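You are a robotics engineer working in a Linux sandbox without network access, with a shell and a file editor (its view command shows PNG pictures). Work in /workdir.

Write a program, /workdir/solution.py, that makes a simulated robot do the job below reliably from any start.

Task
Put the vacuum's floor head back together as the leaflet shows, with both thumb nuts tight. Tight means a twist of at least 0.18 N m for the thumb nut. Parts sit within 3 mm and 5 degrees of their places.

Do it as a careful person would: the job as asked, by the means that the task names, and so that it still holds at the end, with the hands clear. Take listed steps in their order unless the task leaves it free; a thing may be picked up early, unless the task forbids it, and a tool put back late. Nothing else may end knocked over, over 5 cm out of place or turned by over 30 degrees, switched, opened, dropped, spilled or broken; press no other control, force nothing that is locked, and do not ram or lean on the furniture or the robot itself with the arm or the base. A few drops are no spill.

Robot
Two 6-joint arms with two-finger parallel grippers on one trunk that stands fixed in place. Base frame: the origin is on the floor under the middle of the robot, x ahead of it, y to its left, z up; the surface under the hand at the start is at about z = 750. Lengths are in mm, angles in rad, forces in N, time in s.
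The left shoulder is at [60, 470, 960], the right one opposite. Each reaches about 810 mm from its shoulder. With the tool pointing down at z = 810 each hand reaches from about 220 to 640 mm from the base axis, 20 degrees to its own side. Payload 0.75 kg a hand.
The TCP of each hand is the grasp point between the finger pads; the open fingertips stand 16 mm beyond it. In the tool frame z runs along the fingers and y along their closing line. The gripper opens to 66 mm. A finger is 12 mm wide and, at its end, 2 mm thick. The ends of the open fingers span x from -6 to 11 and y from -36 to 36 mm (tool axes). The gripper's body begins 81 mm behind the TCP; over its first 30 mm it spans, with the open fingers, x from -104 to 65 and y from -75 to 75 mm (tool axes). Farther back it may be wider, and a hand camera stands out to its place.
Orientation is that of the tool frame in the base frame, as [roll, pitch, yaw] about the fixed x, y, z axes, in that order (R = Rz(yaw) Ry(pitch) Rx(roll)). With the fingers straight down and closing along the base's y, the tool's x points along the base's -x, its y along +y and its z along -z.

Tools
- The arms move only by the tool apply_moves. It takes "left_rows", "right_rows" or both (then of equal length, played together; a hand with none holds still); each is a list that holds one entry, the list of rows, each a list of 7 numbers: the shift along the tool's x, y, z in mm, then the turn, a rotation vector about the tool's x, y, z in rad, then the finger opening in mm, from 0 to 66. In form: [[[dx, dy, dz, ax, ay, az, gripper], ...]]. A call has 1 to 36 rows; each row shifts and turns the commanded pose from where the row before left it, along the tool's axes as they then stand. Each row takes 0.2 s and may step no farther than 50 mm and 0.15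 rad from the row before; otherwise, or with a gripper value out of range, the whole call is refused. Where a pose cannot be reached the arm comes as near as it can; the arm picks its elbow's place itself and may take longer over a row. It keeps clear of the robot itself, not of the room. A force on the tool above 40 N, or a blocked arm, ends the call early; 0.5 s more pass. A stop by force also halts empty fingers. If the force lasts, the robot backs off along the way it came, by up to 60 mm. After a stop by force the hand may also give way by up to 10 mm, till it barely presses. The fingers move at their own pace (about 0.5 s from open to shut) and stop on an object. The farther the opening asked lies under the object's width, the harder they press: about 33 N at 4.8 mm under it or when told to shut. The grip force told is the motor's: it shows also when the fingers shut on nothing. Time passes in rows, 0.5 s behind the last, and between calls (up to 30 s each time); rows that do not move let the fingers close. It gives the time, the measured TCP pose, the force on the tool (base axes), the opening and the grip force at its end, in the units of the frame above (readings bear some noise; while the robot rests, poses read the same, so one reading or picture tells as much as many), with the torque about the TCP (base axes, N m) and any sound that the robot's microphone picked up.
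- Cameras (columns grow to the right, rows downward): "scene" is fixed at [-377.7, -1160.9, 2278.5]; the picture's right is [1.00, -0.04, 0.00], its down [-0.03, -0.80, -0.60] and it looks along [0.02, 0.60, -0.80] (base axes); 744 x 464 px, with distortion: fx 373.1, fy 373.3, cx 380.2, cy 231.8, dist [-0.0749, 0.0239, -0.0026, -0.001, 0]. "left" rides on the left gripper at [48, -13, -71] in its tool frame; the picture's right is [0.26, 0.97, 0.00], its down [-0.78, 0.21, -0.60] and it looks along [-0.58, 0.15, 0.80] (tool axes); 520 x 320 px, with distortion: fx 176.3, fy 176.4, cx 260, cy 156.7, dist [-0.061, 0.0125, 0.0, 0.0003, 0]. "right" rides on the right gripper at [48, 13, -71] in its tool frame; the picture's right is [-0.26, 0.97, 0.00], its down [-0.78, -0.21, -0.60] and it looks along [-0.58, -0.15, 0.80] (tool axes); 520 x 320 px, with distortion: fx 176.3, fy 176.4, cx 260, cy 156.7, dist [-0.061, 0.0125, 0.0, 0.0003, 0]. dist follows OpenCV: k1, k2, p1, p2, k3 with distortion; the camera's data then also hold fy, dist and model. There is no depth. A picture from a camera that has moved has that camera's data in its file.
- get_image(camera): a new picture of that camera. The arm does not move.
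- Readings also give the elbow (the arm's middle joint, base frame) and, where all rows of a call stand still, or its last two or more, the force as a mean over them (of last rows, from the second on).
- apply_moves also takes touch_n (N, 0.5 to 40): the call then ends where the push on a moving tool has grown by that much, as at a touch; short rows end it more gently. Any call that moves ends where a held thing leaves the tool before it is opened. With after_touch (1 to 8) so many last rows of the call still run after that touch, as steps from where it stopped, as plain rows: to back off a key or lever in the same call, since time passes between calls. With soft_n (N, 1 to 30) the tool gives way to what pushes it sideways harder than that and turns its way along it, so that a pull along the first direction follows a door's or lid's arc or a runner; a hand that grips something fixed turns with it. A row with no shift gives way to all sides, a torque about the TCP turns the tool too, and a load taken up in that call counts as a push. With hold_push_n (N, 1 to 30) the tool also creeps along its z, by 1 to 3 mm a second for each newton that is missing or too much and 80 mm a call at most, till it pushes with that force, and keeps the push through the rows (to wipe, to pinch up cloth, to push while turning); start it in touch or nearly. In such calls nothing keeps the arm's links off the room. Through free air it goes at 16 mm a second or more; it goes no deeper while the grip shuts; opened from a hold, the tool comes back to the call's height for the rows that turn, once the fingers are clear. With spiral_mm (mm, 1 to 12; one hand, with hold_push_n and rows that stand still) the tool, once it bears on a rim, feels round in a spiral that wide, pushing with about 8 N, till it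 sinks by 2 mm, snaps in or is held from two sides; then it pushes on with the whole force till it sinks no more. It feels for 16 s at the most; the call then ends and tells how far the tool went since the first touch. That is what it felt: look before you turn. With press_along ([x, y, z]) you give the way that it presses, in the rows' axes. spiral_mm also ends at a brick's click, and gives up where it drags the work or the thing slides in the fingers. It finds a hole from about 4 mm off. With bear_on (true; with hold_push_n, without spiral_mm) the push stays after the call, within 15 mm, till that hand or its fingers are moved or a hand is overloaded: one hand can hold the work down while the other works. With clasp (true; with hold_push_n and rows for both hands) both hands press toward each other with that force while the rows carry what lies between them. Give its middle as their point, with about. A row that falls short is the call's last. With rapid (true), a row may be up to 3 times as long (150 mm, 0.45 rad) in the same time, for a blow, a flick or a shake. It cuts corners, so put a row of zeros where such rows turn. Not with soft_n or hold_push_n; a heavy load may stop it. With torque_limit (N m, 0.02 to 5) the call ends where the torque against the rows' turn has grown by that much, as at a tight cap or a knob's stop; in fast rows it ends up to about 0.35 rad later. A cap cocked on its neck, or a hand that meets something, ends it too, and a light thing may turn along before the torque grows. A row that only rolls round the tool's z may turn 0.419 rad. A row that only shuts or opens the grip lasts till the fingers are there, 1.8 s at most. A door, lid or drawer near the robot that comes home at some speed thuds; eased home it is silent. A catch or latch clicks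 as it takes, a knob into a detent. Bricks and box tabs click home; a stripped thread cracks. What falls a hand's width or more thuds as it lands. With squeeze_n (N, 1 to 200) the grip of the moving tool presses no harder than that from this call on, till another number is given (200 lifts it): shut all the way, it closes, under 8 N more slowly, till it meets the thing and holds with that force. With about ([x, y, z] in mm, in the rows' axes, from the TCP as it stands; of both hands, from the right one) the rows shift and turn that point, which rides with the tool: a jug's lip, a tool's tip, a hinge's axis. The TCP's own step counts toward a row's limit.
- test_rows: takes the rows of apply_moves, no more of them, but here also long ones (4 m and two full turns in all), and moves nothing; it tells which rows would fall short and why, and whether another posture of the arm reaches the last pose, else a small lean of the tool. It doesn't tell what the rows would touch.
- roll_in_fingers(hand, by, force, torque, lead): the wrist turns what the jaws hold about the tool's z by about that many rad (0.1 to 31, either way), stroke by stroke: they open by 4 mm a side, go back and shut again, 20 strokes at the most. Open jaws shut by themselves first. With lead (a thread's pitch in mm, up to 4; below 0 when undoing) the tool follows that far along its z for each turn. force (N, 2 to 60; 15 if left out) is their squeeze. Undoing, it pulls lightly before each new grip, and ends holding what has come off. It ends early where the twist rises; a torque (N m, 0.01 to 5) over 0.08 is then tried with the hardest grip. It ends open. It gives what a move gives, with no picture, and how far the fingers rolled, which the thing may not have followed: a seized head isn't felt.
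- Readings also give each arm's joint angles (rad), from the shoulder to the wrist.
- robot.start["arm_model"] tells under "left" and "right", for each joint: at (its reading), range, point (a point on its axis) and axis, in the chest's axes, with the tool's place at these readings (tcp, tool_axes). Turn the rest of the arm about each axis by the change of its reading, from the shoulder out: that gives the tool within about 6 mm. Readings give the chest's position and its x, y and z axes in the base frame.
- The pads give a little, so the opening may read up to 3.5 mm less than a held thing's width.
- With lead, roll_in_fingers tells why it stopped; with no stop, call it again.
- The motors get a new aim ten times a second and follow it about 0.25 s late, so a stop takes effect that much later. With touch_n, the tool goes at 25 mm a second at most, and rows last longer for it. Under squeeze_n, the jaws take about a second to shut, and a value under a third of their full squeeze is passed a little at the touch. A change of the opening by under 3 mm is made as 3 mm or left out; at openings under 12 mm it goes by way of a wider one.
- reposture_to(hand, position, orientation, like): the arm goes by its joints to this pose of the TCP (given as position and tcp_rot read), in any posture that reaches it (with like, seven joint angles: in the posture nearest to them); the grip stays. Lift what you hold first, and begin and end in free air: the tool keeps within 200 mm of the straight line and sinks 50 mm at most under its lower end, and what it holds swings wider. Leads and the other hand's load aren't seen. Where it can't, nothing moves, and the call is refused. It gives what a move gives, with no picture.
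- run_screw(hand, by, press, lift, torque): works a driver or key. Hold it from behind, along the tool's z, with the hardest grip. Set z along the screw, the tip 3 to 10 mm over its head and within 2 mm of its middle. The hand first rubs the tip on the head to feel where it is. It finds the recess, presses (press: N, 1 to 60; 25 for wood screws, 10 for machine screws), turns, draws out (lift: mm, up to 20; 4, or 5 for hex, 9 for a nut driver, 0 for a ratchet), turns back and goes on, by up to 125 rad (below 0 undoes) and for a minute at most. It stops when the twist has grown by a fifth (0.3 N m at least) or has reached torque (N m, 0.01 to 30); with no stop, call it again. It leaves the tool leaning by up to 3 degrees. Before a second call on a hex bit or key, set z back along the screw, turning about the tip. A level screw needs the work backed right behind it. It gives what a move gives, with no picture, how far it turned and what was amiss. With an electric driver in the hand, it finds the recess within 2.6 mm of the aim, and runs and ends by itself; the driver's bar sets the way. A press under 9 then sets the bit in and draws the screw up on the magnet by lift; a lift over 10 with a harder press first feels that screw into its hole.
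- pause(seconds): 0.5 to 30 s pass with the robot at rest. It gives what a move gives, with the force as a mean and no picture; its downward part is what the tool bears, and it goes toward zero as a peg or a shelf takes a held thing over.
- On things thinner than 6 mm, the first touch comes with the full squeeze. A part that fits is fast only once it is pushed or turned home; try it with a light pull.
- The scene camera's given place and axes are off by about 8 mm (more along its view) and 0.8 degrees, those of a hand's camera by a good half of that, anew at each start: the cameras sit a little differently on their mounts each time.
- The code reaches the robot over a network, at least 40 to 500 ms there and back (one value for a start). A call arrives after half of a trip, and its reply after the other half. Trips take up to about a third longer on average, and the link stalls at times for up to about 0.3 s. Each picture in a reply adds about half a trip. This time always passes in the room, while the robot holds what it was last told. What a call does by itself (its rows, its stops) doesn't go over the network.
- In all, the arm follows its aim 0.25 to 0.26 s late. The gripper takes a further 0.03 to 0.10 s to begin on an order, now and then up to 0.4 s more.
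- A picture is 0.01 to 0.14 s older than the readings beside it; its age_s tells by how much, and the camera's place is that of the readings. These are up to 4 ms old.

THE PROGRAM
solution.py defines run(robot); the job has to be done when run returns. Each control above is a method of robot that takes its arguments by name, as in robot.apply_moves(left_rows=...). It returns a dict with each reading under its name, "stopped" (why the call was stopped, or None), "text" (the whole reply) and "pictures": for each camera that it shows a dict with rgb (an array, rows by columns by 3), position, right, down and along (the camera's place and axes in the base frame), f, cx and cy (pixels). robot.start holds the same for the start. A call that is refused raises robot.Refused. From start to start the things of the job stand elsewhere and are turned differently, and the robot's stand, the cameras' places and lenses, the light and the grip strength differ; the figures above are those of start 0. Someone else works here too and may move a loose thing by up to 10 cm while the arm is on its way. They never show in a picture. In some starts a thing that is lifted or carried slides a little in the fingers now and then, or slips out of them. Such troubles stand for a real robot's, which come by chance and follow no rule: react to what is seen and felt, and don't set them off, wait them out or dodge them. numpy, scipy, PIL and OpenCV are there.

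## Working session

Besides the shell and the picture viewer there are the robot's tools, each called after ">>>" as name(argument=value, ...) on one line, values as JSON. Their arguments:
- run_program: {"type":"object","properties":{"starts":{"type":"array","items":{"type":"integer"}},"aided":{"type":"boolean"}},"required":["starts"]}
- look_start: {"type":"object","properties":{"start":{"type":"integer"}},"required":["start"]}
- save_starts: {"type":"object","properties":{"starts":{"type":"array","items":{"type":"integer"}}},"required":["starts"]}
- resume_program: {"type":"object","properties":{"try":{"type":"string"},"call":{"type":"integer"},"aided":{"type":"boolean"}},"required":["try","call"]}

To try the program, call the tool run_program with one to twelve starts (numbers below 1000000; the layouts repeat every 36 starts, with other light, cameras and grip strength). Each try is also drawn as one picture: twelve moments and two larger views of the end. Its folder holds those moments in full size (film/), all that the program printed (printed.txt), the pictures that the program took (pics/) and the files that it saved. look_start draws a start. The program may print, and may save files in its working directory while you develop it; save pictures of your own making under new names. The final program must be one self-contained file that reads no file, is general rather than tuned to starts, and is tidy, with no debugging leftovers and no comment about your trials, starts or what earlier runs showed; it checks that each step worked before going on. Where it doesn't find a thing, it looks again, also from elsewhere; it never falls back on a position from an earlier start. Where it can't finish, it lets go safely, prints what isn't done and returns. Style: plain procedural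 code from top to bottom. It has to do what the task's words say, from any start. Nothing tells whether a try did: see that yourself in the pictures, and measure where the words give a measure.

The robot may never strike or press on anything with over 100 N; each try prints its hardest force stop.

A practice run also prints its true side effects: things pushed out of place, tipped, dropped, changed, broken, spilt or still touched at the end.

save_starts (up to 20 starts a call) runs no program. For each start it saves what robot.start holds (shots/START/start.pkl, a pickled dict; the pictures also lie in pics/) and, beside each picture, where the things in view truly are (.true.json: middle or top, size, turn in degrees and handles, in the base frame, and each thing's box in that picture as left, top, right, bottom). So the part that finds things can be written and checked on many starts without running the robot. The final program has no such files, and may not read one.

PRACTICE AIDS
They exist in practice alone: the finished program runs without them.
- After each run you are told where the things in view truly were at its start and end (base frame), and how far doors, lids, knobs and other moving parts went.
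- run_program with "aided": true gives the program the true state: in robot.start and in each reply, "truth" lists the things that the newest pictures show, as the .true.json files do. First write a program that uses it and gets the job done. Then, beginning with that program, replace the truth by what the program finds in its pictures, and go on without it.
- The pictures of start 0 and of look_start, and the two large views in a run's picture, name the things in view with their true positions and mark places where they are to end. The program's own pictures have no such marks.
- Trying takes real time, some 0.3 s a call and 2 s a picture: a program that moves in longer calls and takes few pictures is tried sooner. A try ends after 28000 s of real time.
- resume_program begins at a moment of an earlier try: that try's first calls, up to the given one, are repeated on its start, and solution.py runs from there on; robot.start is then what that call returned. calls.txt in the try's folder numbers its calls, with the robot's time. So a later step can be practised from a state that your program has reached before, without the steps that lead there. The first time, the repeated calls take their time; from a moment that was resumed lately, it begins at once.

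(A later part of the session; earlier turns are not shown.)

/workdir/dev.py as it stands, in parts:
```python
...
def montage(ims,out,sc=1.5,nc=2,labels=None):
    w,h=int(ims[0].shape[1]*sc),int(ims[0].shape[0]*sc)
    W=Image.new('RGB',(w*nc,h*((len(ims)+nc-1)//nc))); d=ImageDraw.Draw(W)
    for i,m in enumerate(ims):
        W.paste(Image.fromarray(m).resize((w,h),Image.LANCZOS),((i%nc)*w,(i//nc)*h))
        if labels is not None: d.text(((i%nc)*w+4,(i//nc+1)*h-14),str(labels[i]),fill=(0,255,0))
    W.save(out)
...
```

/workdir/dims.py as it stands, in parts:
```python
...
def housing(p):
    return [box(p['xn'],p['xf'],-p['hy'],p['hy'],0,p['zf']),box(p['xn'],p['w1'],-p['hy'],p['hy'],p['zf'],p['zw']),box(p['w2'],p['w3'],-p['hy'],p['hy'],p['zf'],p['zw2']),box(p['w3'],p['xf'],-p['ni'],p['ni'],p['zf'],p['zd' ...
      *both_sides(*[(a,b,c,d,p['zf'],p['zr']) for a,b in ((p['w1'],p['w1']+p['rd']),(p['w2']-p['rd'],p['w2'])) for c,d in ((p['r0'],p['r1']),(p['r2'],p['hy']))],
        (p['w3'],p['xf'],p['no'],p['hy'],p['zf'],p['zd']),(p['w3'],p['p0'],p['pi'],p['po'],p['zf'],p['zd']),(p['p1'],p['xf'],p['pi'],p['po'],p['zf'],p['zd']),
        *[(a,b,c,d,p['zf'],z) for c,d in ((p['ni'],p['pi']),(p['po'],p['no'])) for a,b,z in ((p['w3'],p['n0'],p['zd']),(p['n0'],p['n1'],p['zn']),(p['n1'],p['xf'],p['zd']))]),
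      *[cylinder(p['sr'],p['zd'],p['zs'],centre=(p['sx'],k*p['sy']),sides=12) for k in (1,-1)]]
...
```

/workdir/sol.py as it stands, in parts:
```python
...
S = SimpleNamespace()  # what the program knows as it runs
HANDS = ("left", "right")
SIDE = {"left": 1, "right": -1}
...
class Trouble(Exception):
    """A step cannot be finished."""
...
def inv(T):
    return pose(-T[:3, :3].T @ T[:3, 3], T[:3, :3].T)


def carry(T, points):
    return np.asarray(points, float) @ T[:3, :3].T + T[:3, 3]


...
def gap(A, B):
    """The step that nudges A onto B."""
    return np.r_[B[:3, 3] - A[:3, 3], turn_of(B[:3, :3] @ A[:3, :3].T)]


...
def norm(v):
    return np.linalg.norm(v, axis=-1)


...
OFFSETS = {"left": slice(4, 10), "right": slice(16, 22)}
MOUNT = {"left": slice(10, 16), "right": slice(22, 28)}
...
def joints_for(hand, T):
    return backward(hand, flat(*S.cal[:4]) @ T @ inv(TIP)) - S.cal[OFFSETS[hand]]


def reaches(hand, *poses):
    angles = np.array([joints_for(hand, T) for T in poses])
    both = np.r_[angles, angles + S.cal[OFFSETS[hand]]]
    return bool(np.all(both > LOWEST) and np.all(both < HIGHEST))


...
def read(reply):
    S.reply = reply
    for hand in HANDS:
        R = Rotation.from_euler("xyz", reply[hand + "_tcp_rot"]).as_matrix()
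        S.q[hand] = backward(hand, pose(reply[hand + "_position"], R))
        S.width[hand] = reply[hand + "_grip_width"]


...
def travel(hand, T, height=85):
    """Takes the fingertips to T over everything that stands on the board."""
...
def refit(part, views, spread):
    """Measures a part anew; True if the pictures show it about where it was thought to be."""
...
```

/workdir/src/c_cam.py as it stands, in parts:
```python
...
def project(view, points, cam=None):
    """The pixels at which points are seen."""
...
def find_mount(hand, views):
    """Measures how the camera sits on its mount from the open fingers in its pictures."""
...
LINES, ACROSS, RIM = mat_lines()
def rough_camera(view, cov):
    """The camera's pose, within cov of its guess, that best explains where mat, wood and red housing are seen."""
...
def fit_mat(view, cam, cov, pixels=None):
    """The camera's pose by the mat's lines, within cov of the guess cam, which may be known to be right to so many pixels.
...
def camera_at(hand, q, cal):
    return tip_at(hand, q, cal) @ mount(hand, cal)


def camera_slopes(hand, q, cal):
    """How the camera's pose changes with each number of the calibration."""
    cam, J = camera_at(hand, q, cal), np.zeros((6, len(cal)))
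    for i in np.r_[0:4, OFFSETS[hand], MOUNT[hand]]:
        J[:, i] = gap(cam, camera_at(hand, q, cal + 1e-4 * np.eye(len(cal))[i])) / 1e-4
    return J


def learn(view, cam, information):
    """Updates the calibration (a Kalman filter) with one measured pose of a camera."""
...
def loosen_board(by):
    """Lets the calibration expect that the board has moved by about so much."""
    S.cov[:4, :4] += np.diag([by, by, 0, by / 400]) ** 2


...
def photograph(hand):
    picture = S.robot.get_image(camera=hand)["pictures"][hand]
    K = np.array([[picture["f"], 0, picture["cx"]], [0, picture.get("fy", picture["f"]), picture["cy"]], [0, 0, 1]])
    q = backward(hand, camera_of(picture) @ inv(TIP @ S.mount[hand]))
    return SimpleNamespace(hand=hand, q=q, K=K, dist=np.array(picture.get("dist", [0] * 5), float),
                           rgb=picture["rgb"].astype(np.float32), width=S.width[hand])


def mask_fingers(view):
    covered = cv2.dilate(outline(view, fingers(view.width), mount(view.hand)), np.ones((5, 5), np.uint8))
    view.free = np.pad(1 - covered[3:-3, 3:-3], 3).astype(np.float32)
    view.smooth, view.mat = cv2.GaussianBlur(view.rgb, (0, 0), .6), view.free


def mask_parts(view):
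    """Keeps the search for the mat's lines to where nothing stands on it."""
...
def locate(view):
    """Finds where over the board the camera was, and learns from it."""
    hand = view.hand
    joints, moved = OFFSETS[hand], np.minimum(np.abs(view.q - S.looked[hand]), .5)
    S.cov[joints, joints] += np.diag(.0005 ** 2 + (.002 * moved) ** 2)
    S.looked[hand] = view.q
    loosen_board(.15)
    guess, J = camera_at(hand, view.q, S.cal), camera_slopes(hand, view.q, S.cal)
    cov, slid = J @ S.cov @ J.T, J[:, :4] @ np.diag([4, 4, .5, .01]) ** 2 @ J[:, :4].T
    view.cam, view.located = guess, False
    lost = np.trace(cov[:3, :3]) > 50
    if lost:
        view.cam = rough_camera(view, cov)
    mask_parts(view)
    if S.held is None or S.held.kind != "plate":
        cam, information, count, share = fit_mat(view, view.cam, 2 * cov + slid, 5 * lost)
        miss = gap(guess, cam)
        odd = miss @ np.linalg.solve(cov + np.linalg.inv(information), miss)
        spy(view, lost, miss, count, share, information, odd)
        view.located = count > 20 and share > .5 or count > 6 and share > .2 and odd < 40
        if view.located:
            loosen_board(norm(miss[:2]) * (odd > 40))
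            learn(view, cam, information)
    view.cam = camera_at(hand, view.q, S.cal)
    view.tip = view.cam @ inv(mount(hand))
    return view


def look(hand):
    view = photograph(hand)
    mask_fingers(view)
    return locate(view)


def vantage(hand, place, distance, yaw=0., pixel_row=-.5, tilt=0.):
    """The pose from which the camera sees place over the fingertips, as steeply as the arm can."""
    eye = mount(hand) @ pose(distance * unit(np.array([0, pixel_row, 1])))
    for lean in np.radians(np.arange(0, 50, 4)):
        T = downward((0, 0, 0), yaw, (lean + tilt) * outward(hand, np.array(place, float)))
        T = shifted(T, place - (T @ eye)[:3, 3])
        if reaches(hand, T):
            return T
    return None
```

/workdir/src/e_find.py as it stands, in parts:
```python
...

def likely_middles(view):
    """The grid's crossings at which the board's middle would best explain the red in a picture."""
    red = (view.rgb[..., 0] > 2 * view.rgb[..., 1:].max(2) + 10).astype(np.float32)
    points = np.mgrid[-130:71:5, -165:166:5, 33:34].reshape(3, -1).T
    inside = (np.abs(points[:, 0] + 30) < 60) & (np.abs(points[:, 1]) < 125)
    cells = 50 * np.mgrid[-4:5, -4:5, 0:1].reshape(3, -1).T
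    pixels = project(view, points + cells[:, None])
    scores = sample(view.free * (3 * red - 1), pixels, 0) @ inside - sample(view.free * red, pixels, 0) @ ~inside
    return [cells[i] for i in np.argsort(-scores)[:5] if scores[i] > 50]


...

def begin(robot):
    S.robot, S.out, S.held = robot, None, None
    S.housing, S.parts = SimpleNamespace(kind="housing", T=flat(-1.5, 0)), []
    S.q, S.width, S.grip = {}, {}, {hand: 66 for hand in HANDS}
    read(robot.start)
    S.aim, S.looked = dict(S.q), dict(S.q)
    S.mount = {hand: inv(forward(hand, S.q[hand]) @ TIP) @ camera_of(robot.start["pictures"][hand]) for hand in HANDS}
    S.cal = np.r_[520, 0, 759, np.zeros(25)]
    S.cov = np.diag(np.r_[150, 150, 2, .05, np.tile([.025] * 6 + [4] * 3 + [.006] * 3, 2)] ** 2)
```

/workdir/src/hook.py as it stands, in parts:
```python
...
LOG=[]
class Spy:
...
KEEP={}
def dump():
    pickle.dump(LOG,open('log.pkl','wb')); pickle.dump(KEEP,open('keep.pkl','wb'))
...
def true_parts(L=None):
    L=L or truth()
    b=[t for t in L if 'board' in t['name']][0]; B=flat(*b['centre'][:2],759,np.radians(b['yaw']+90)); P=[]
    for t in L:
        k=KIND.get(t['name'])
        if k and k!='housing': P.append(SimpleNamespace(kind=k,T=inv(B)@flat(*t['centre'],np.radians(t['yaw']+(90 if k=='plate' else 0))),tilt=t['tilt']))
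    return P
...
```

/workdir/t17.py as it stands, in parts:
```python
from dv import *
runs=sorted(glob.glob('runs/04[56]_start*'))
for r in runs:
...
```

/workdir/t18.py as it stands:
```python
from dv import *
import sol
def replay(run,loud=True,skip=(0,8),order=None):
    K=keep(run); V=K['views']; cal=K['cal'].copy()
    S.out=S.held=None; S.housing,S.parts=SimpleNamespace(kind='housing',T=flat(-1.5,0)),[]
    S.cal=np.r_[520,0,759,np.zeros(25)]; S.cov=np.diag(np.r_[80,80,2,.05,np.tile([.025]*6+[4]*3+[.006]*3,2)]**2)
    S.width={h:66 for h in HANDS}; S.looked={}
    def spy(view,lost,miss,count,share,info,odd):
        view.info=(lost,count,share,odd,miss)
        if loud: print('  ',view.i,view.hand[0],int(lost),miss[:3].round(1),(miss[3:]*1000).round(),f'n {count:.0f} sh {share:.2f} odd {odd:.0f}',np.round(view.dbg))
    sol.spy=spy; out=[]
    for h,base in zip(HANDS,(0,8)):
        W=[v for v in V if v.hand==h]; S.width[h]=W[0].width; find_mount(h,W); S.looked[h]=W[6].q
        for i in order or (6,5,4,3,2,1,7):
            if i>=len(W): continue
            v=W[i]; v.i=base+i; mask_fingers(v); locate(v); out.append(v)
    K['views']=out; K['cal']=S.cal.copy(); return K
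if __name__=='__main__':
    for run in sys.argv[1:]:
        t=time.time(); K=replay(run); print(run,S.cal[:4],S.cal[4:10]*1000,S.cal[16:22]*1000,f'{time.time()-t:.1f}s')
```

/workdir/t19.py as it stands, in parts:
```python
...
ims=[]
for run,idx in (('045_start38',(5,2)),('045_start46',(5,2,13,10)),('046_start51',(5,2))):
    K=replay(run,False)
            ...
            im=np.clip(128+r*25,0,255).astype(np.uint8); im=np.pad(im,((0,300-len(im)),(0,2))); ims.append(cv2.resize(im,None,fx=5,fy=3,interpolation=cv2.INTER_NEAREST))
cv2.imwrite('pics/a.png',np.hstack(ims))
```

```bash
cd /workdir; python - <<'E'
from t18 import *
for r in sorted(glob.glob('runs/04[56]_start*')):
    K=replay(r[5:],False,order=(0,1,2,3,4,5,6,7))
    print(r[-2:],S.cal[:4],' '.join(f"{v.info[3]:.0f}{'' if v.located else '!'}" for v in K['views']),f"min share {min(v.info[2] for v in K['views']):.2f}")
    for v in K['views']:
        if v.info[3]>40: print('     ',v.i,v.info[4][:3],v.info[4][3:]*1000,v.q)
E
```

```text
36 [478.56  -1.76 758.87  -0.01] 4 2 2 2 8 4 1 1 3 5 8 3 8 1 5 1 min share 0.45
37 [489.26   2.82 758.93   0.  ] 1 2 4 5 11 4 1 1 4 4 5 4 4 2 2 2 min share 0.45
38 [491.8  -45.74 759.08   0.01] 1 1 2 1 5 3 3 1 7 4 14 7 5 3 5 10 min share 0.35
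39 [543.77   2.02 760.67  -0.  ] 5 9 3 1 8 2 3 1 15 37 10 4 16 10 6 18 min share 0.43
40 [493.36  57.34 757.73   0.01] 8 9 5 2 6 3 3 4 30 9 246! 115! 61! 48! 72 11 min share 0.39
      10 [ 1.41 -9.38 -0.64] [-0.66 -0.84 -0.6 ] [ 0.69  0.48  1.18 -0.13  1.51  0.63]
      11 [  2.41 -11.02  -0.46] [-0.14  0.11  1.82] [ 0.88  0.16  1.66 -0.13  1.35  0.82]
      12 [ 0.91 -8.1  -2.29] [4.45 6.69 0.25] [ 0.29  0.33  1.43 -0.11  1.41 -1.36]
      13 [ 1.27 -8.09 -1.28] [ 3.05  8.   -1.22] [ 0.53  0.48  1.19 -0.13  1.5  -1.1 ]
      14 [-0.8  -8.83 -0.97] [ 6.88  9.3  -6.31] [ 0.74  0.84  0.54 -0.13  1.78 -0.9 ]
41 [491.04  45.73 758.77  -0.  ] 13 4 18 5 8 7 6 7 1 7 5 0 5 8 8 5 min share 0.41
42 [537.61  47.46 756.41  -0.  ] 5 13 14 10 37 12 12 15 21 10 5 5 7 4 2 3 min share 0.41
43 [486.8  -51.5  757.56   0.  ] 2 5 3 1 8 3 2 2 7 24 8 10 5 4 7 2 min share 0.35
44 [485.98  47.33 758.64  -0.  ] 1 4 3 2 8 5 6 7 4 2 2 1 6 3 4 1 min share 0.40
45 [484.21  47.61 758.45  -0.01] 1 2 2 2 8 2 1 1 3 9 8 7 5 6 12 11 min share 0.35
46 [492.23 -55.58 761.69  -0.01] 18 49 171 7 6 4 3 8 8 17 16 9 12 7 8 17 min share 0.32
      1 [-1.86  4.14  0.22] [ 2.89 -0.15  3.4 ] [-0.55  0.93  0.38  0.08  1.81 -0.47]
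      2 [-2.24 10.68  0.96] [ 0.76 -5.03 12.3 ] [-0.67  0.47  1.19  0.08  1.52 -0.58]
47 [480.93  49.01 759.47   0.  ] 4 3 1 1 10 3 3 27 3 1 2 2 13 1 2 3 min share 0.43
48 [480.45 101.   756.98   0.  ] 13 2 2 1 10 5 13 5 5 1 2 3 32 2 4 2 min share 0.43
49 [488.58  45.28 758.34  -0.01] 5 3 5 2 12 3 6 9 2 5 4 3 8 4 8 10 min share 0.45
50 [534.01  56.31 759.08   0.02] 5 9 2 2 17 4 4 4 6 261! 148! 71! 58! 64! 18 428! min share 0.41
      9 [-13.92   4.82  -4.54] [  5.96 -35.99  18.15] [0.49 0.66 0.86 0.02 1.45 0.53]
      10 [-16.41   6.1   -5.43] [  4.7  -38.93  16.39] [0.58 0.6  0.93 0.04 1.64 0.62]
      11 [-14.92   4.61  -4.98] [ 10.58 -31.07  15.54] [0.73 0.24 1.52 0.04 1.42 0.78]
      12 [-12.19   3.92  -3.85] [  7.92 -38.37  14.71] [ 0.17  0.49  1.14  0.06  1.56 -1.36]
      13 [-14.68   5.34  -4.52] [ 13.03 -37.64  15.12] [ 0.41  0.65  0.86  0.03  1.68 -1.11]
      15 [-9.09  5.68 -0.04] [ 2.66 -0.01 13.93] [ 0.77  0.84  0.57  0.03  1.5  -0.75]
51 [485.68 -46.82 760.1    0.  ] 4 15 5 1 6 1 1 4 13 11 9 7 12 5 3 21 min share 0.33
52 [490.12  51.17 758.59   0.01] 2 4 4 3 5 4 2 2 3 51 7 1 3 4 4 11 min share 0.45
      9 [-12.57  12.67   0.16] [-51.36 -46.11 -26.29] [0.5  0.78 0.66 0.07 1.68 0.45]
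53 [584.49  99.98 760.33  -0.  ] 4 14 3 1 5 3 1 1 10 11 21 11 13 2 4 2 min share 0.37
54 [486.99 -52.47 757.5   -0.  ] 4 2 3 1 6 3 3 3 4 1 2 2 12 1 1 5 min share 0.39
55 [482.78 -48.58 759.26   0.  ] 1 4 3 1 7 5 3 2 5 7 3 3 4 3 7 6 min share 0.44
56 [534.94 -48.84 758.71   0.  ] 5 2 3 1 4 4 1 2 2 2 4 4 6 1 4 2 min share 0.49
57 [535.72 -48.83 758.26   0.01] 1 7 2 2 9 3 2 3 2 3 2 3 2 2 3 3 min share 0.44
58 [478.98 -52.52 759.56  -0.01] 1 2 4 4 11 6 4 4 5 10 3 3 5 1 1 17 min share 0.41
59 [532.39 -38.01 758.88   0.02] 1 2 3 4 10 4 8 2 12 88 69! 52! 20 26 20 51 min share 0.39
      9 [ 2.97 -1.97 -0.19] [  1.37 -16.69  -6.84] [ 0.34  0.89  0.45 -0.04  1.79  0.38]
      10 [-5.39  0.68 -0.01] [-0.68 -3.56  7.23] [ 0.42  0.43  1.24 -0.04  1.53  0.47]
      11 [-4.26 -0.39  1.04] [-0.39 -3.18  9.38] [ 0.55  0.07  1.76 -0.04  1.37  0.58]
      15 [ 2.41 -1.71  0.86] [ 2.39 -3.09 -4.75] [ 0.68  0.89  0.45 -0.04  1.73 -0.86]
```

```bash
cd /workdir; cat > t20.py <<'E'
from t18 import *
def ov(v,sc=1.25):
    im=cv2.resize(gam(v.rgb,.75),None,fx=sc,fy=sc,interpolation=cv2.INTER_CUBIC)
    P=LINES[:,::6].reshape(-1,3)
    for u in project(v,P)[(carry(inv(v.cam),P)[:,2]>30)]: cv2.circle(im,tuple(((u+.5)*sc-.5).round().astype(int).tolist()),0,(0,255,0),-1)
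    return im
if __name__=='__main__':
    ims=[];lab=[]
    for run,idx in (('045_start40',(8,9,10)),('045_start46',(0,1,2)),('046_start50',(8,9,10)),('046_start59',(8,9,10))):
        K=replay(run,False,order=(0,1,2,3))
        for v in K['views']:
            if v.i in idx: ims.append(ov(v)); lab.append(f'{run[-2:]} {v.i} {v.located} {v.info[1]:.0f} {v.info[2]:.2f}')
    montage(ims,'pics/a.png',1,3,lab)
E
python t20.py
```

```text
(no output)
```

View /workdir/pics/a.png

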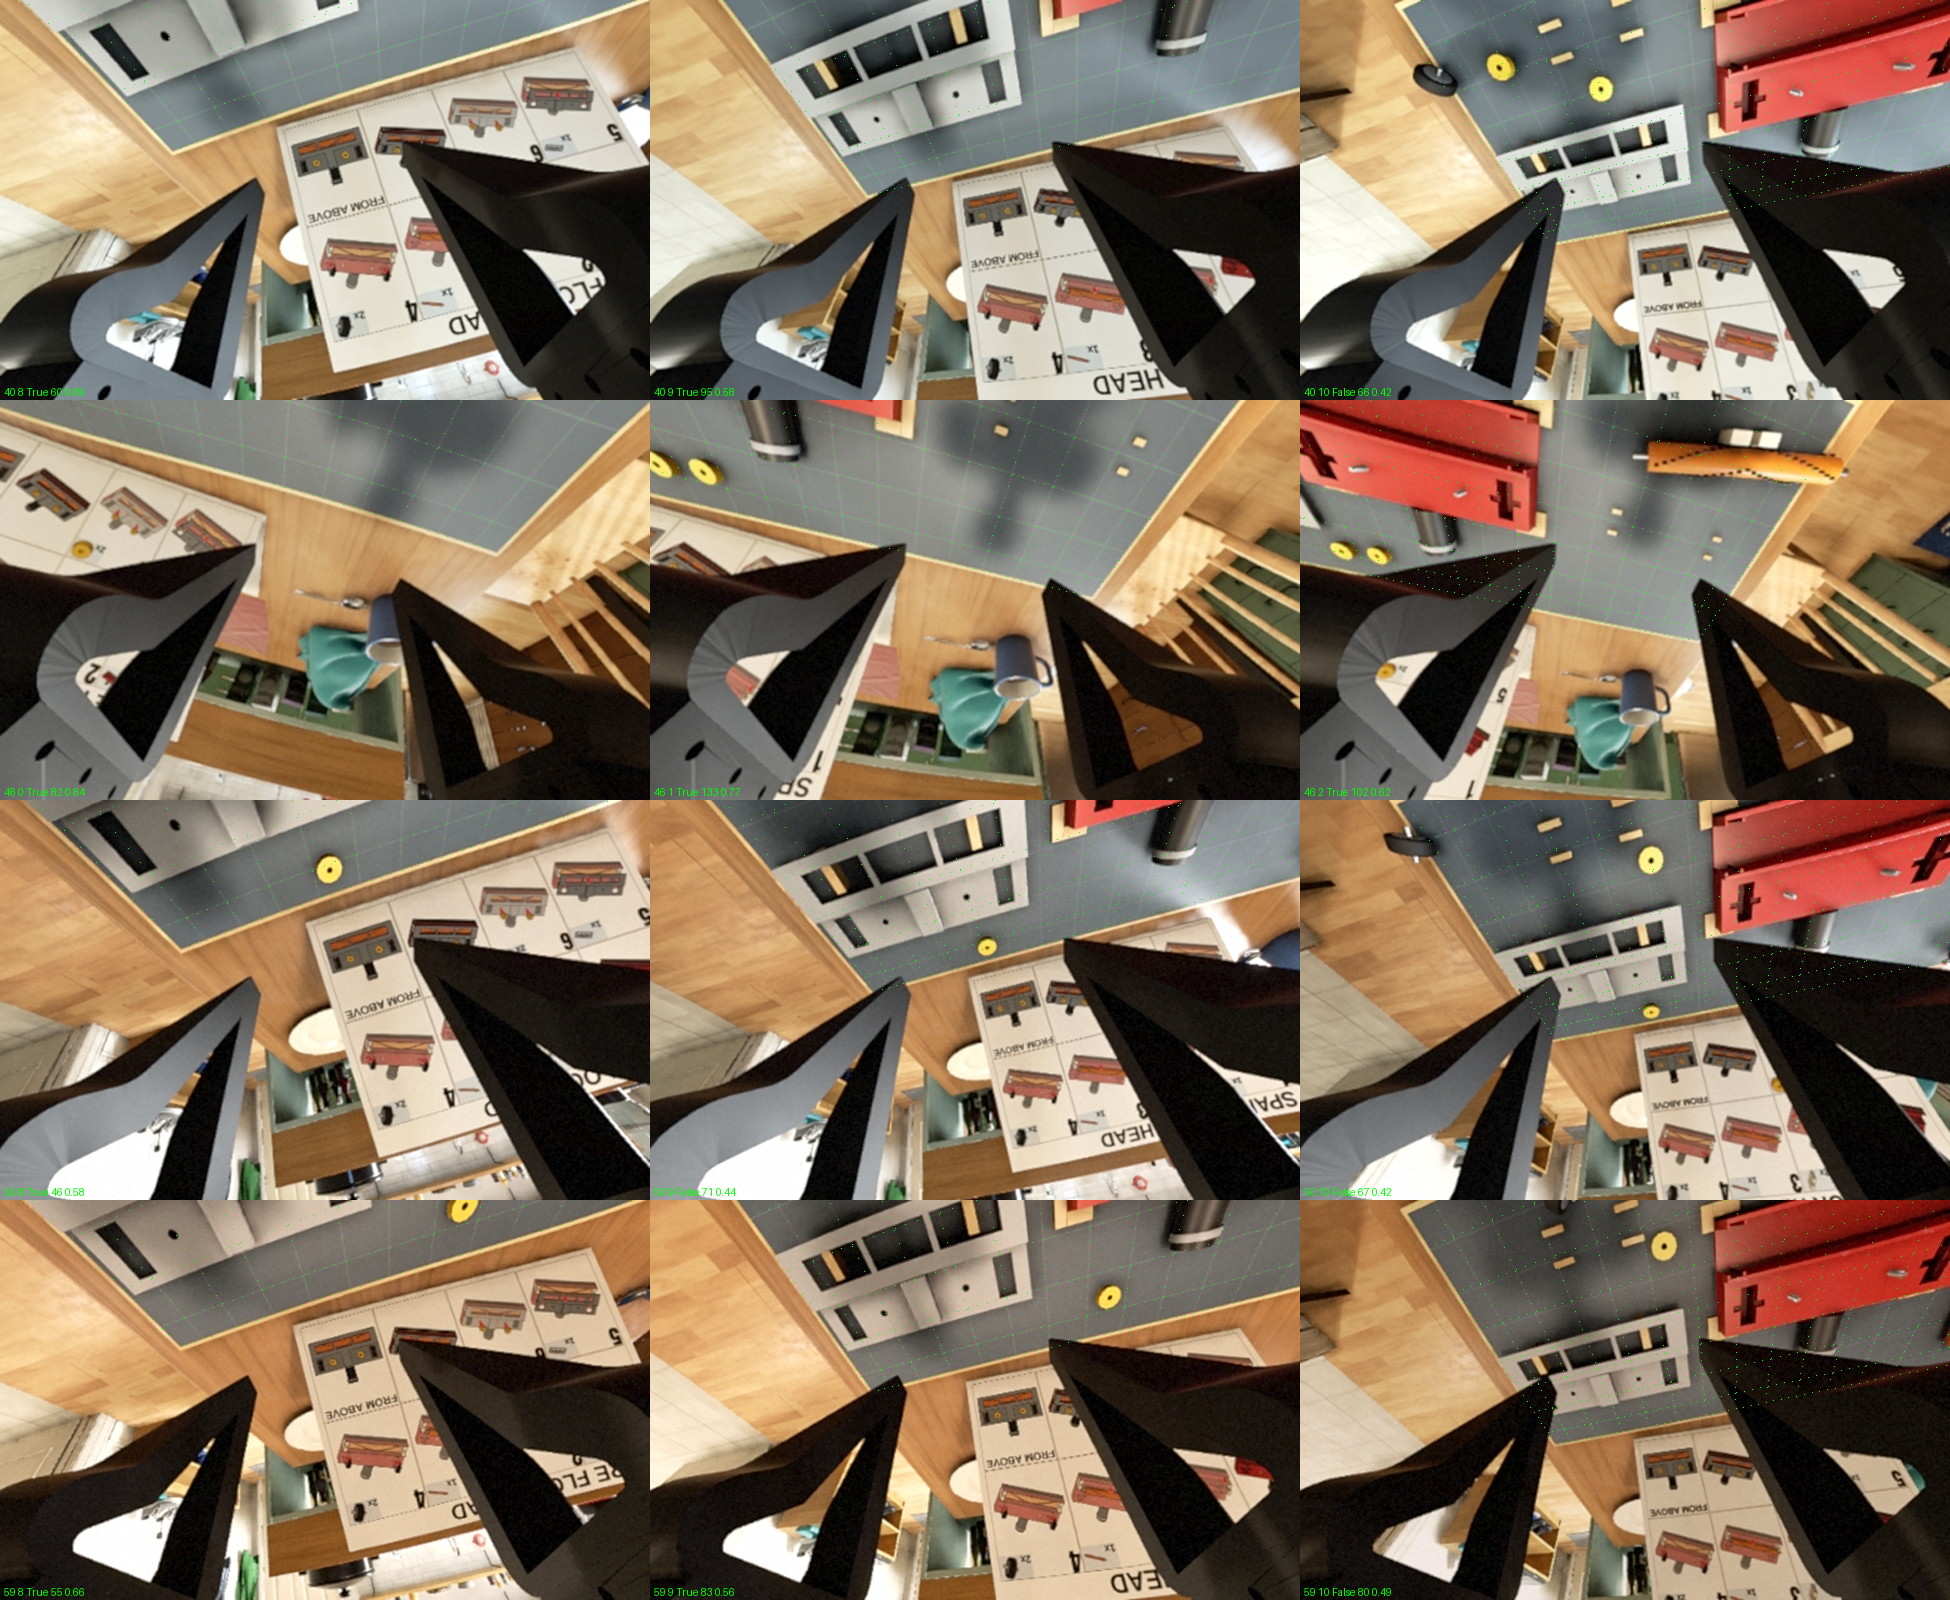

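```bash
cd /workdir; ls runs/045_start46/pics | head -50 | tr '\n' ' '; python - <<'E'
import glob,json,cv2,numpy as np
ims=[]
for r in ('045_start46','045_start40','045_start38'):
    f=sorted(glob.glob(f'runs/{r}/pics/*scene*.png')); print(f)
    a,b=[cv2.imread(x).astype(float) for x in (f[0],f[-1])]
    d=np.clip(128+2*(b-a),0,255).astype(np.uint8)[100:260,300:560]; ims.append(np.hstack([a[100:260,300:560].astype(np.uint8),d]))
cv2.imwrite('pics/a.png',cv2.resize(np.vstack(ims),None,fx=3,fy=3,interpolation=cv2.INTER_CUBIC))
print(open(f[0].replace('.png','.json')).read()[:600])
E
```

```text
000_left.json 000_left.png 000_right.json 000_right.png 000_scene.json 000_scene.png 001_scene.json 001_scene.png 005_left.json 005_left.png 008_left.json 008_left.png 011_left.json 011_left.png 013_left.json 013_left.png 015_left.json 015_left.png 018_left.json 018_left.png 021_left.json 021_left.png 023_left.json 023_left.png 026_left.json 026_left.png 028_left.json 028_left.png 032_right.json 032_right.png 035_right.json 035_right.png 038_right.json 038_right.png 040_right.json 040_right.png 042_right.json 042_right.png 045_right.json 045_right.png 048_right.json 048_right.png 050_right.json 050_right.png 053_right.json 053_right.png 055_right.json 055_right.png 056_scene.json 056_scene.png ['runs/045_start46/pics/000_scene.png', 'runs/045_start46/pics/001_scene.png', 'runs/045_start46/pics/056_scene.png']
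['runs/045_start40/pics/000_scene.png', 'runs/045_start40/pics/001_scene.png', 'runs/045_start40/pics/056_scene.png']
['runs/045_start38/pics/000_scene.png', 'runs/045_start38/pics/001_scene.png', 'runs/045_start38/pics/056_scene.png']
{"position": [66.6, -1552.1, 1568.4], "right": [0.9891, 0.1475, 0.0], "down": [0.072, -0.4825, -0.873], "along": [-0.1288, 0.8634, -0.4878], "f": 403.4, "cx": 380.2, "cy": 231.8, "fy": 403.6, "dist": [-0.0749, 0.0239, -0.0026, -0.001, 0], "model": "radial", "age_s": 0.1}
```

View /workdir/pics/a.png

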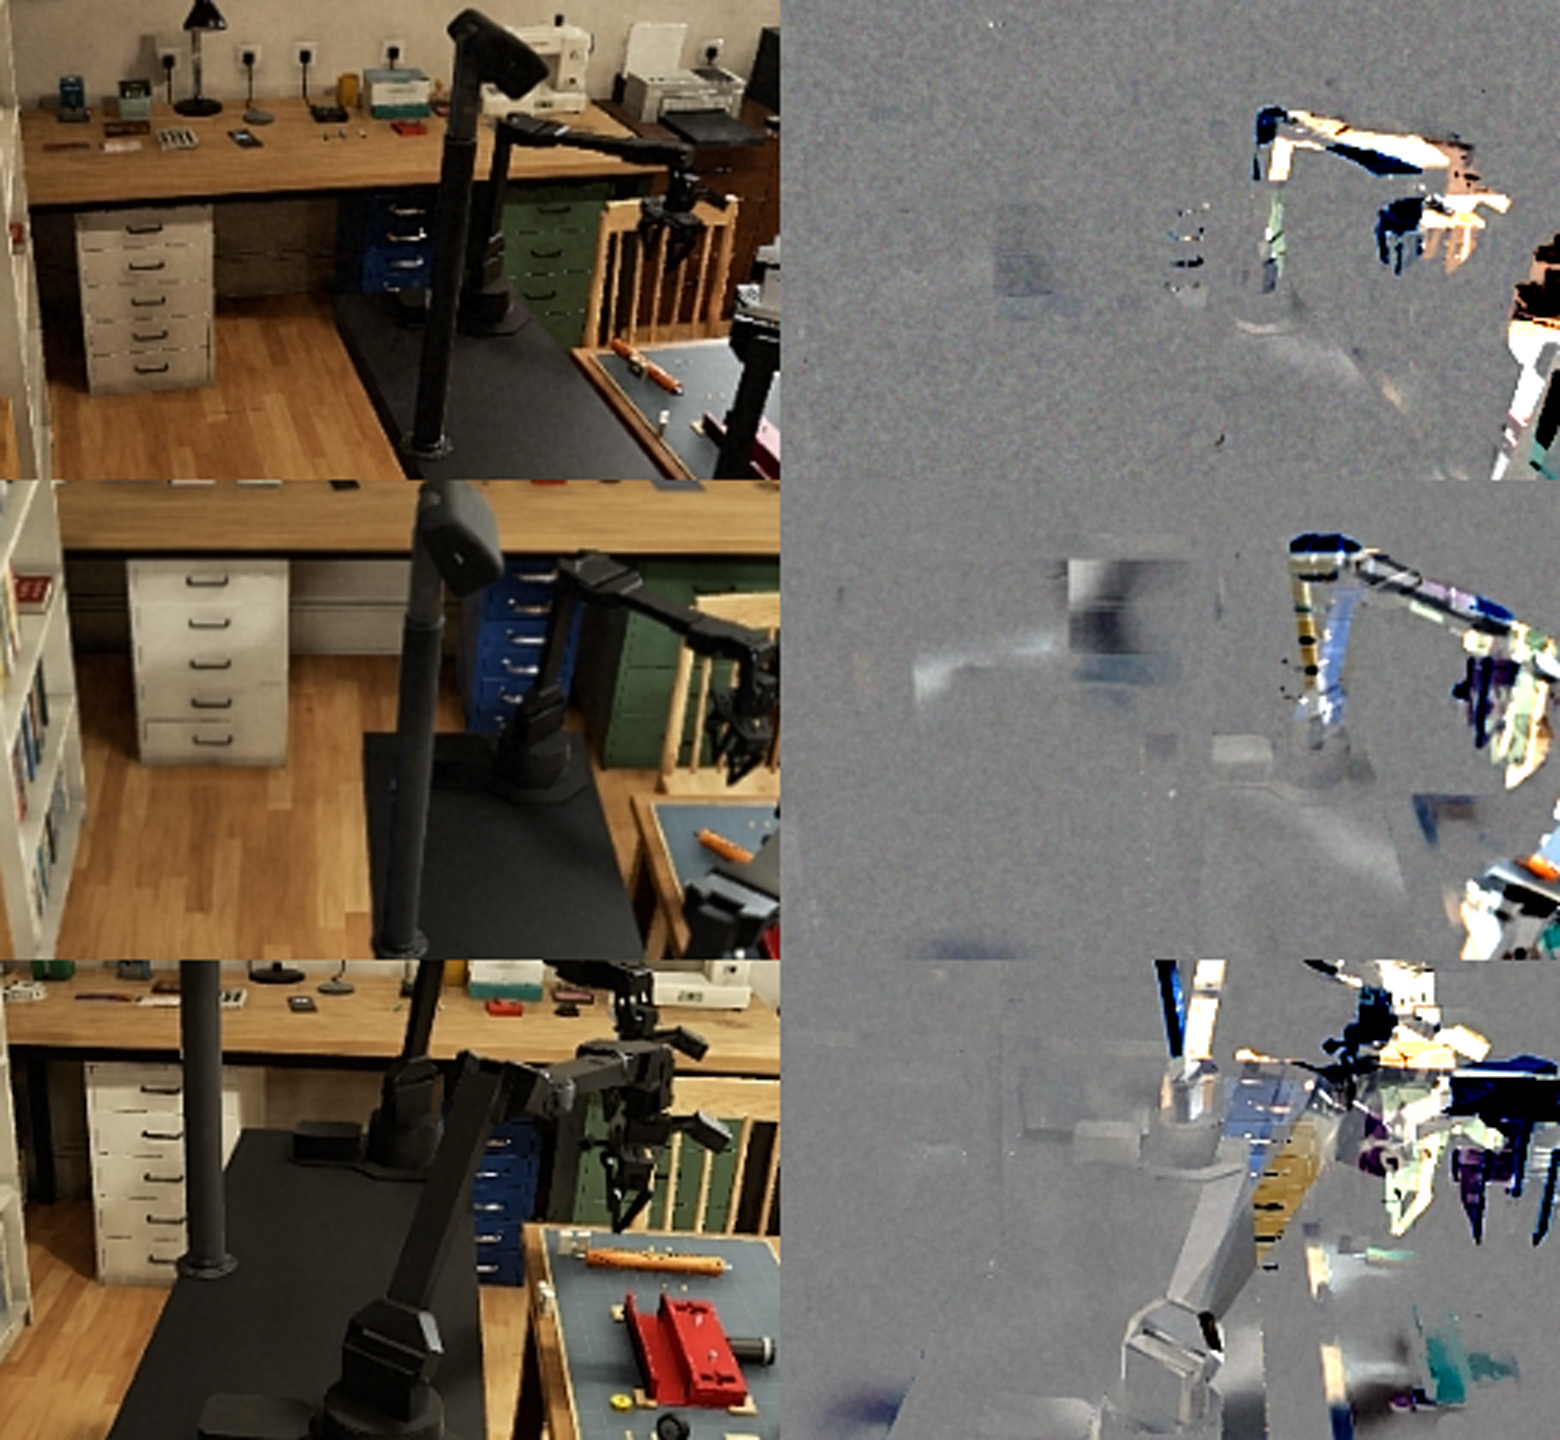

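```bash
cd /workdir; cat > t21.py <<'E'
from t18 import *
import json
def measured(v):
    cov=np.diag([15,15,8,.04,.04,.04])**2
    c=v.cam; v.cam=rough_camera(v,cov); mask_parts(v); cam,info,n,sh=fit_mat(v,v.cam,cov,5); return cam,info,n,sh
for run,h in (('045_start46','left'),('045_start40','right'),('046_start59','right'),('045_start42','left'),('045_start38','left')):
    K=replay(run,False,order=(6,5,4,3,2,1,0,7)); W=sorted([v for v in K['views'] if v.hand==h],key=lambda v:v.i)
    M=[measured(v) for v in W]; c0=S.cal.copy(); c0[:4]=[np.round((c0[0]-35)/50)*50+35,np.round(c0[1]/50)*50,759,0]
    def cal(x): c=c0.copy(); c[OFFSETS[h]]=x[:6]; c[MOUNT[h]][3:]=x[6:9]; c[:3]+=x[9:12]; return c
    use=range(2,8)
    r=least_squares(lambda x:np.r_[np.concatenate([gap(camera_at(h,W[i].q,cal(x)),M[i][0])*[1,1,1,300,300,300] for i in use]),x[9:]/3,x[6:9]/.006],np.zeros(12),x_scale=.01)
    print(run,h,r.x[:9]*1000,r.x[9:])
    for v,m in zip(W,M):
        c=cal(r.x); g=gap(camera_at(h,v.q,c),m[0]); J=camera_slopes(h,v.q,c)[:,OFFSETS[h]]
        print('  ',v.i,v.q,g[:3].round(1),(g[3:]*1000).round(),'dq',(np.linalg.solve(J,g)*1000).round(),f'{m[2]:.0f} {m[3]:.2f}')
E
python t21.py
```

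```text
045_start46 left [ 20.29  -8.66   4.53 -76.36 -47.5  -65.64   3.99   0.33   0.78] [ 8.84 -4.54  0.92]
   0 [-0.49  1.    0.28  0.07  1.64 -0.39] [  1.2 -10.6  -2.5] [  2.   0. -17.] dq [ -16.  211. -410.    1.  201.   -0.] 83 0.85
   1 [-0.55  0.93  0.38  0.08  1.81 -0.47] [ 0.1 -8.3 -2.1] [  0.   4. -14.] dq [ -13.   77. -143.   -2.   69.    1.] 131 0.77
   2 [-0.67  0.47  1.19  0.08  1.52 -0.58] [-0.3 -0.   0.4] [-1. -0. -1.] dq [-0. -1.  0. -0.  0.  0.] 105 0.63
   3 [-0.85  0.15  1.67  0.08  1.36 -0.76] [-0.6 -0.7  0.8] [-1. -2. -2.] dq [-3. -1. -2.  1.  1. -1.] 121 0.56
   4 [-0.27  0.35  1.39  0.07  1.46  1.39] [ 0.  -0.   0.1] [ 0. -2. -0.] dq [-0. -1.  1.  1. -3.  0.] 118 0.65
   5 [-0.5   0.5   1.16  0.08  1.54  1.16] [ 0.3 -0.   0. ] [-0.  1.  1.] dq [ 1.  2. -3. -1.  2. -0.] 128 0.66
   6 [-0.71  0.71  0.8   0.08  1.63  0.95] [-0.5  0.7 -0.5] [0. 1. 2.] dq [ 1. -4.  8. -1. -4. -1.] 104 0.65
   7 [-0.86  0.73  0.79  0.08  1.39  0.79] [ 0.1  0.6 -1. ] [ 1. -0.  1.] dq [ 1. -2.  7.  1. -4. -0.] 62 0.50
045_start40 right [-33.61  -6.67  -6.89 122.71 -18.97  47.04   5.42   3.66  -1.98] [5.48 8.56 2.51]
   8 [ 0.5   0.93  0.42 -0.12  1.55  0.43] [-1.9  5.6 -0.8] [-5. -1.  0.] dq [ 12.  12. -22.  -8.  10.  10.] 61 0.70
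   9 [ 0.58  0.93  0.36 -0.13  1.8   0.51] [-0.9  7.3  0.5] [-2.  3.  2.] dq [  12.   72. -143.   -1.   75.    9.] 92 0.57
   10 [ 0.69  0.48  1.18 -0.13  1.51  0.63] [ 0.5 -0.6  0.4] [-1.  2.  1.] dq [-2.  1. -3.  1.  4. -3.] 72 0.45
   11 [ 0.88  0.16  1.66 -0.13  1.35  0.82] [ 0.6 -0.3  1. ] [1. 1. 4.] dq [-2.  1. -4.  1.  3. -6.] 84 0.42
   12 [ 0.29  0.33  1.43 -0.11  1.41 -1.36] [-0.3 -0.6 -1. ] [-0. -0.  3.] dq [-1. -1.  5. -0. -4. -4.] 84 0.49
   13 [ 0.53  0.48  1.19 -0.13  1.5  -1.1 ] [ 0.3  0.4 -0.3] [-2. -1.  1.] dq [ 1.  2. -2. -2.  0. -0.] 91 0.49
   14 [ 0.74  0.84  0.54 -0.13  1.78 -0.9 ] [-1.3  0.2 -0.5] [ 2. -0. -5.] dq [  1. -10.  20.   1. -12.   6.] 97 0.61
   15 [ 0.9   0.86  0.54 -0.13  1.56 -0.74] [-0.5 -0.1  0.2] [ 2.  0. -4.] dq [-0. -4.  7.  1. -4.  4.] 74 0.52
046_start59 right [  8.94  -8.67  20.48  33.07 -70.98 -24.33  -4.05   6.03  -9.19] [  6.26 -37.92  -2.64]
   8 [ 0.29  0.74  0.79 -0.03  1.32  0.34] [-3.9 -0.6 -2. ] [-7. -5.  0.] dq [  3. -24.  49. -10. -28.   3.] 58 0.69
   9 [ 0.34  0.89  0.45 -0.04  1.79  0.38] [ 2.8 -2.5  0.3] [-1. -0. -5.] dq [ -6.  20. -40.  -1.  20.  -1.] 86 0.56
   10 [ 0.42  0.43  1.24 -0.04  1.53  0.47] [-0.6  1.7  0.5] [0. 1. 2.] dq [ 4.  1. -3.  1.  3.  2.] 81 0.51
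   11 [ 0.55  0.07  1.76 -0.04  1.37  0.58] [0.2 3.8 1.1] [ 2. -0.  4.] dq [  8.   6. -11.   1.   4.   4.] 96 0.48
   12 [ 0.01  0.49  1.18 -0.02  1.55 -1.51] [-2.2 -0.2 -0.6] [0. 5. 2.] dq [-0. -6. 12.  0. -1. -2.] 95 0.56
   13 [ 0.25  0.54  1.07 -0.03  1.59 -1.28] [-2.7  1.3 -0.5] [-3. -0.  1.] dq [ 5. -9. 18. -3. -8.  4.] 90 0.50
   14 [ 0.49  0.79  0.62 -0.03  1.78 -1.04] [-1.1 -0.9 -0.8] [ 2. -2. -2.] dq [ -1. -13.  26.   1. -16.   1.] 108 0.65
   15 [ 0.68  0.89  0.45 -0.04  1.73 -0.86] [ 5.6 -1.5  0.5] [ 0. -3. -5.] dq [ -8.  39. -76.  -2.  35.  -4.] 90 0.59
045_start42 left [ -3.36   8.03 -42.83  41.88  34.17  14.83   0.33  -1.39   6.15] [7.7  4.43 1.07]
   0 [-0.28  0.93  0.45 -0.05  1.49 -0.27] [ 2.4 -6.1  0.1] [-3.  1. -2.] dq [  -8.   61. -118.   -1.   57.   -7.] 78 0.84
   1 [-0.32  0.83  0.6  -0.04  1.65 -0.32] [ 4.1 -5.   0.6] [-3.  3. -2.] dq [  -5.   53. -101.   -4.   50.   -4.] 102 0.62
   2 [-0.4   0.41  1.31 -0.04  1.42 -0.41] [-1.3 -4.4 -0.4] [ 1. -4. -1.] dq [-10.   1.  -0.   3.  -4. -10.] 83 0.49
   3 [-0.54  0.06  1.79 -0.04  1.28 -0.54] [-1.3 -1.6 -0.4] [1. 2. 1.] dq [-5.  0.  1. -0.  1. -6.] 86 0.40
   4 [ 0.02  0.44  1.28 -0.06  1.44  1.59] [0.  0.5 1. ] [ 2. -3.  1.] dq [ 0. -2. -1.  2. -1. -1.] 115 0.60
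   5 [-0.24  0.49  1.19 -0.03  1.47  1.32] [0.1 1.5 0.5] [0. 1. 0.] dq [ 3. -1. -1. -0.  2.  3.] 113 0.58
   6 [-0.48  0.71  0.82 -0.04  1.62  1.09] [2.1 1.5 0.2] [-1.  4. -2.] dq [  5.   9. -17.  -2.  11.   6.] 109 0.64
   7 [-0.67  0.79  0.66 -0.04  1.55  0.89] [-0.5  2.  -1.2] [ 0.  0. -2.] dq [  2. -15.  31.  -1. -17.   4.] 71 0.52
045_start38 left [ -5.68  -4.49   7.91  10.48 -23.47  -8.26  -3.97   1.92  -0.91] [ 1.87 -0.54 -0.52]
   0 [-0.44  0.85  0.6  -0.03  1.45 -0.44] [-0.6  0.9 -0.6] [ 2.  1. -1.] dq [ 1. -6. 14.  1. -6.  2.] 78 0.86
   1 [-0.53  0.81  0.6   0.    1.67 -0.52] [-0.2  1.  -0.4] [ 0.  2. -1.] dq [ 2. -4.  8. -1. -3.  2.] 121 0.74
   2 [-0.65  0.45  1.24 -0.01  1.47 -0.64] [-0.3  0.2  0.1] [ 1. -0. -0.] dq [-0. -1.  1.  1.  0. -0.] 107 0.66
   3 [-0.83  0.14  1.7  -0.01  1.31 -0.84] [-0.1  0.2  0.2] [ 0.  0. -1.] dq [ 0. -1.  0. -0.  1.  1.] 123 0.61
   4 [-0.23  0.32  1.46 -0.02  1.4   1.34] [-0.5 -0.5  0.7] [ 2. -3.  2.] dq [-2. -2.  1.  2. -1. -4.] 119 0.66
   5 [-0.48  0.46  1.24 -0.    1.47  1.1 ] [ 0.4 -0.7  0.3] [1. 1. 1.] dq [-1.  3. -6.  0.  4. -2.] 129 0.68
   6 [-0.69  0.84  0.57 -0.01  1.76  0.88] [ 0.3  0.9 -0.7] [-2.  2. -1.] dq [ 2. -4. 10. -3. -6.  3.] 115 0.73
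   7 [-0.85  0.84  0.61 -0.    1.51  0.73] [-0.1 -0.  -0.6] [-0. -0. -0.] dq [-0. -1.  4.  0. -3.  0.] 73 0.59
```

```bash
cd /workdir; python - <<'E'
s=open('src/c_cam.py').read()
a=s.index("        view.located = count > 20"); b=s.index("    view.cam = camera_at(hand, view.q, S.cal)\n    view.tip")
s=s[:a]+'''        view.located = count * share > 9 or count > 6 and share > .2 and odd < 40
        if view.located and odd > 40:
            loosen_board(norm(miss[:2]))
            S.cov[joints, joints] += np.eye(6) * (norm(miss[3:]) / 2) ** 2
        if view.located:
            learn(view, cam, information)
'''+s[b:]
open('src/c_cam.py','w').write(s)
s=open('src/e_find.py').read()
a=s.index("def likely_middles"); b=s.index("def begin")
s=s[:a]+'''def view_of(hand, place, distance, yaw):
    """A picture of a place on the board, or none if the arm cannot get there."""
    T = vantage(hand, place, distance, yaw * SIDE[hand])
    if T is None:
        return []
    S.grip[hand] = S.grip[hand] if S.held else 66
    travel(hand, T)
    return [look(hand)]


def find_board(hand):
    """Measures the camera's mount, and finds the board by its mat and the red housing."""
    views = []
    for x, y, yaw in ((-40, 100, -.5), (-30, 170, -1.57), (-100, 60, 0), (-30, 60, -1.57), (-80, 260, -1.2)):
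        T = vantage(hand, (x, y * SIDE[hand], 0), 300, yaw * SIDE[hand])
        if T is not None:
            travel(hand, T)
            views.append(photograph(hand))
        if T is not None and len(views) > 1:
            find_mount(hand, views)
            known = S.cal.copy(), S.cov.copy()
            mask_fingers(views[-1])
            if locate(views[-1]).located and refit(S.housing, views[-1:], [2.5, 1.5, 0, 0, 0, .01]):
                return
            S.cal, S.cov = known
    raise Trouble("the board with the housing was not found")


def survey(hand):
    """Pictures of one hand's half of the board, from above."""
    places = ((0, 170, -1.57), (0, 40, -1.57), (0, 300, -1.57), (0, 420, -1.57), (-50, 260, 0), (-170, 230, 0))
    return [view for x, y, yaw in places for view in view_of(hand, (x, y * SIDE[hand], 0), 290, yaw)]


'''+s[b:]
s=s.replace("np.r_[150, 150, 2, .05,","np.r_[80, 80, 2, .05,").replace("    S.robot, S.out, S.held = robot, None, None\n","    S.robot, S.out, S.held, S.drag = robot, None, None, {}\n")
open('src/e_find.py','w').write(s)
s=open('src/c_cam.py').read()
s=s.replace("""        if reaches(hand, T):
            return T
    return None""","""        if reaches(hand, T) and joints_for(hand, T)[2] > .6:
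            return T
    return None""")
open('src/c_cam.py','w').write(s)
E
cat > x1.py <<'E'
def run(robot):
    begin(Spy(robot))
    try:
        V=[]; KEEP['true']=true_parts()
        for h in HANDS:
            find_board(h); V+=survey(h); print(h,S.cal[:3].round(),''.join(str(int(v.located)) for v in V))
    except Exception: traceback.print_exc(file=__import__('sys').stdout)
    KEEP['views']=[{**{k:x for k,x in v.__dict__.items() if k not in('smooth','mat')},'rgb':v.rgb.astype(np.uint8),'free':v.free.astype(np.uint8)} for v in V]; KEEP['cal']=S.cal; KEEP['mount']=S.mount
    KEEP['true2']=true_parts(); LOG.clear(); dump()
def say(*a): pass
def note(*a): pass
def spy(view,lost,miss,count,share,information,odd):
    print(f'{count:.0f}/{share:.2f}/{odd:.0f}',end=' ')
E
sed -i 's/^def spy.*$/def spy(view,lost,miss,count,share,information,odd):/; s/^    if GRID or odd: .*$/    if GRID or odd>40 or count<7: say("     grid",int(lost),miss[:3].round(1),(miss[3:]*1000).round(),f"{count:.0f} {share:.2f} odd {odd:.0f}")/' src/hook.py; ./mk x1.py
```

```text
(no output)
```

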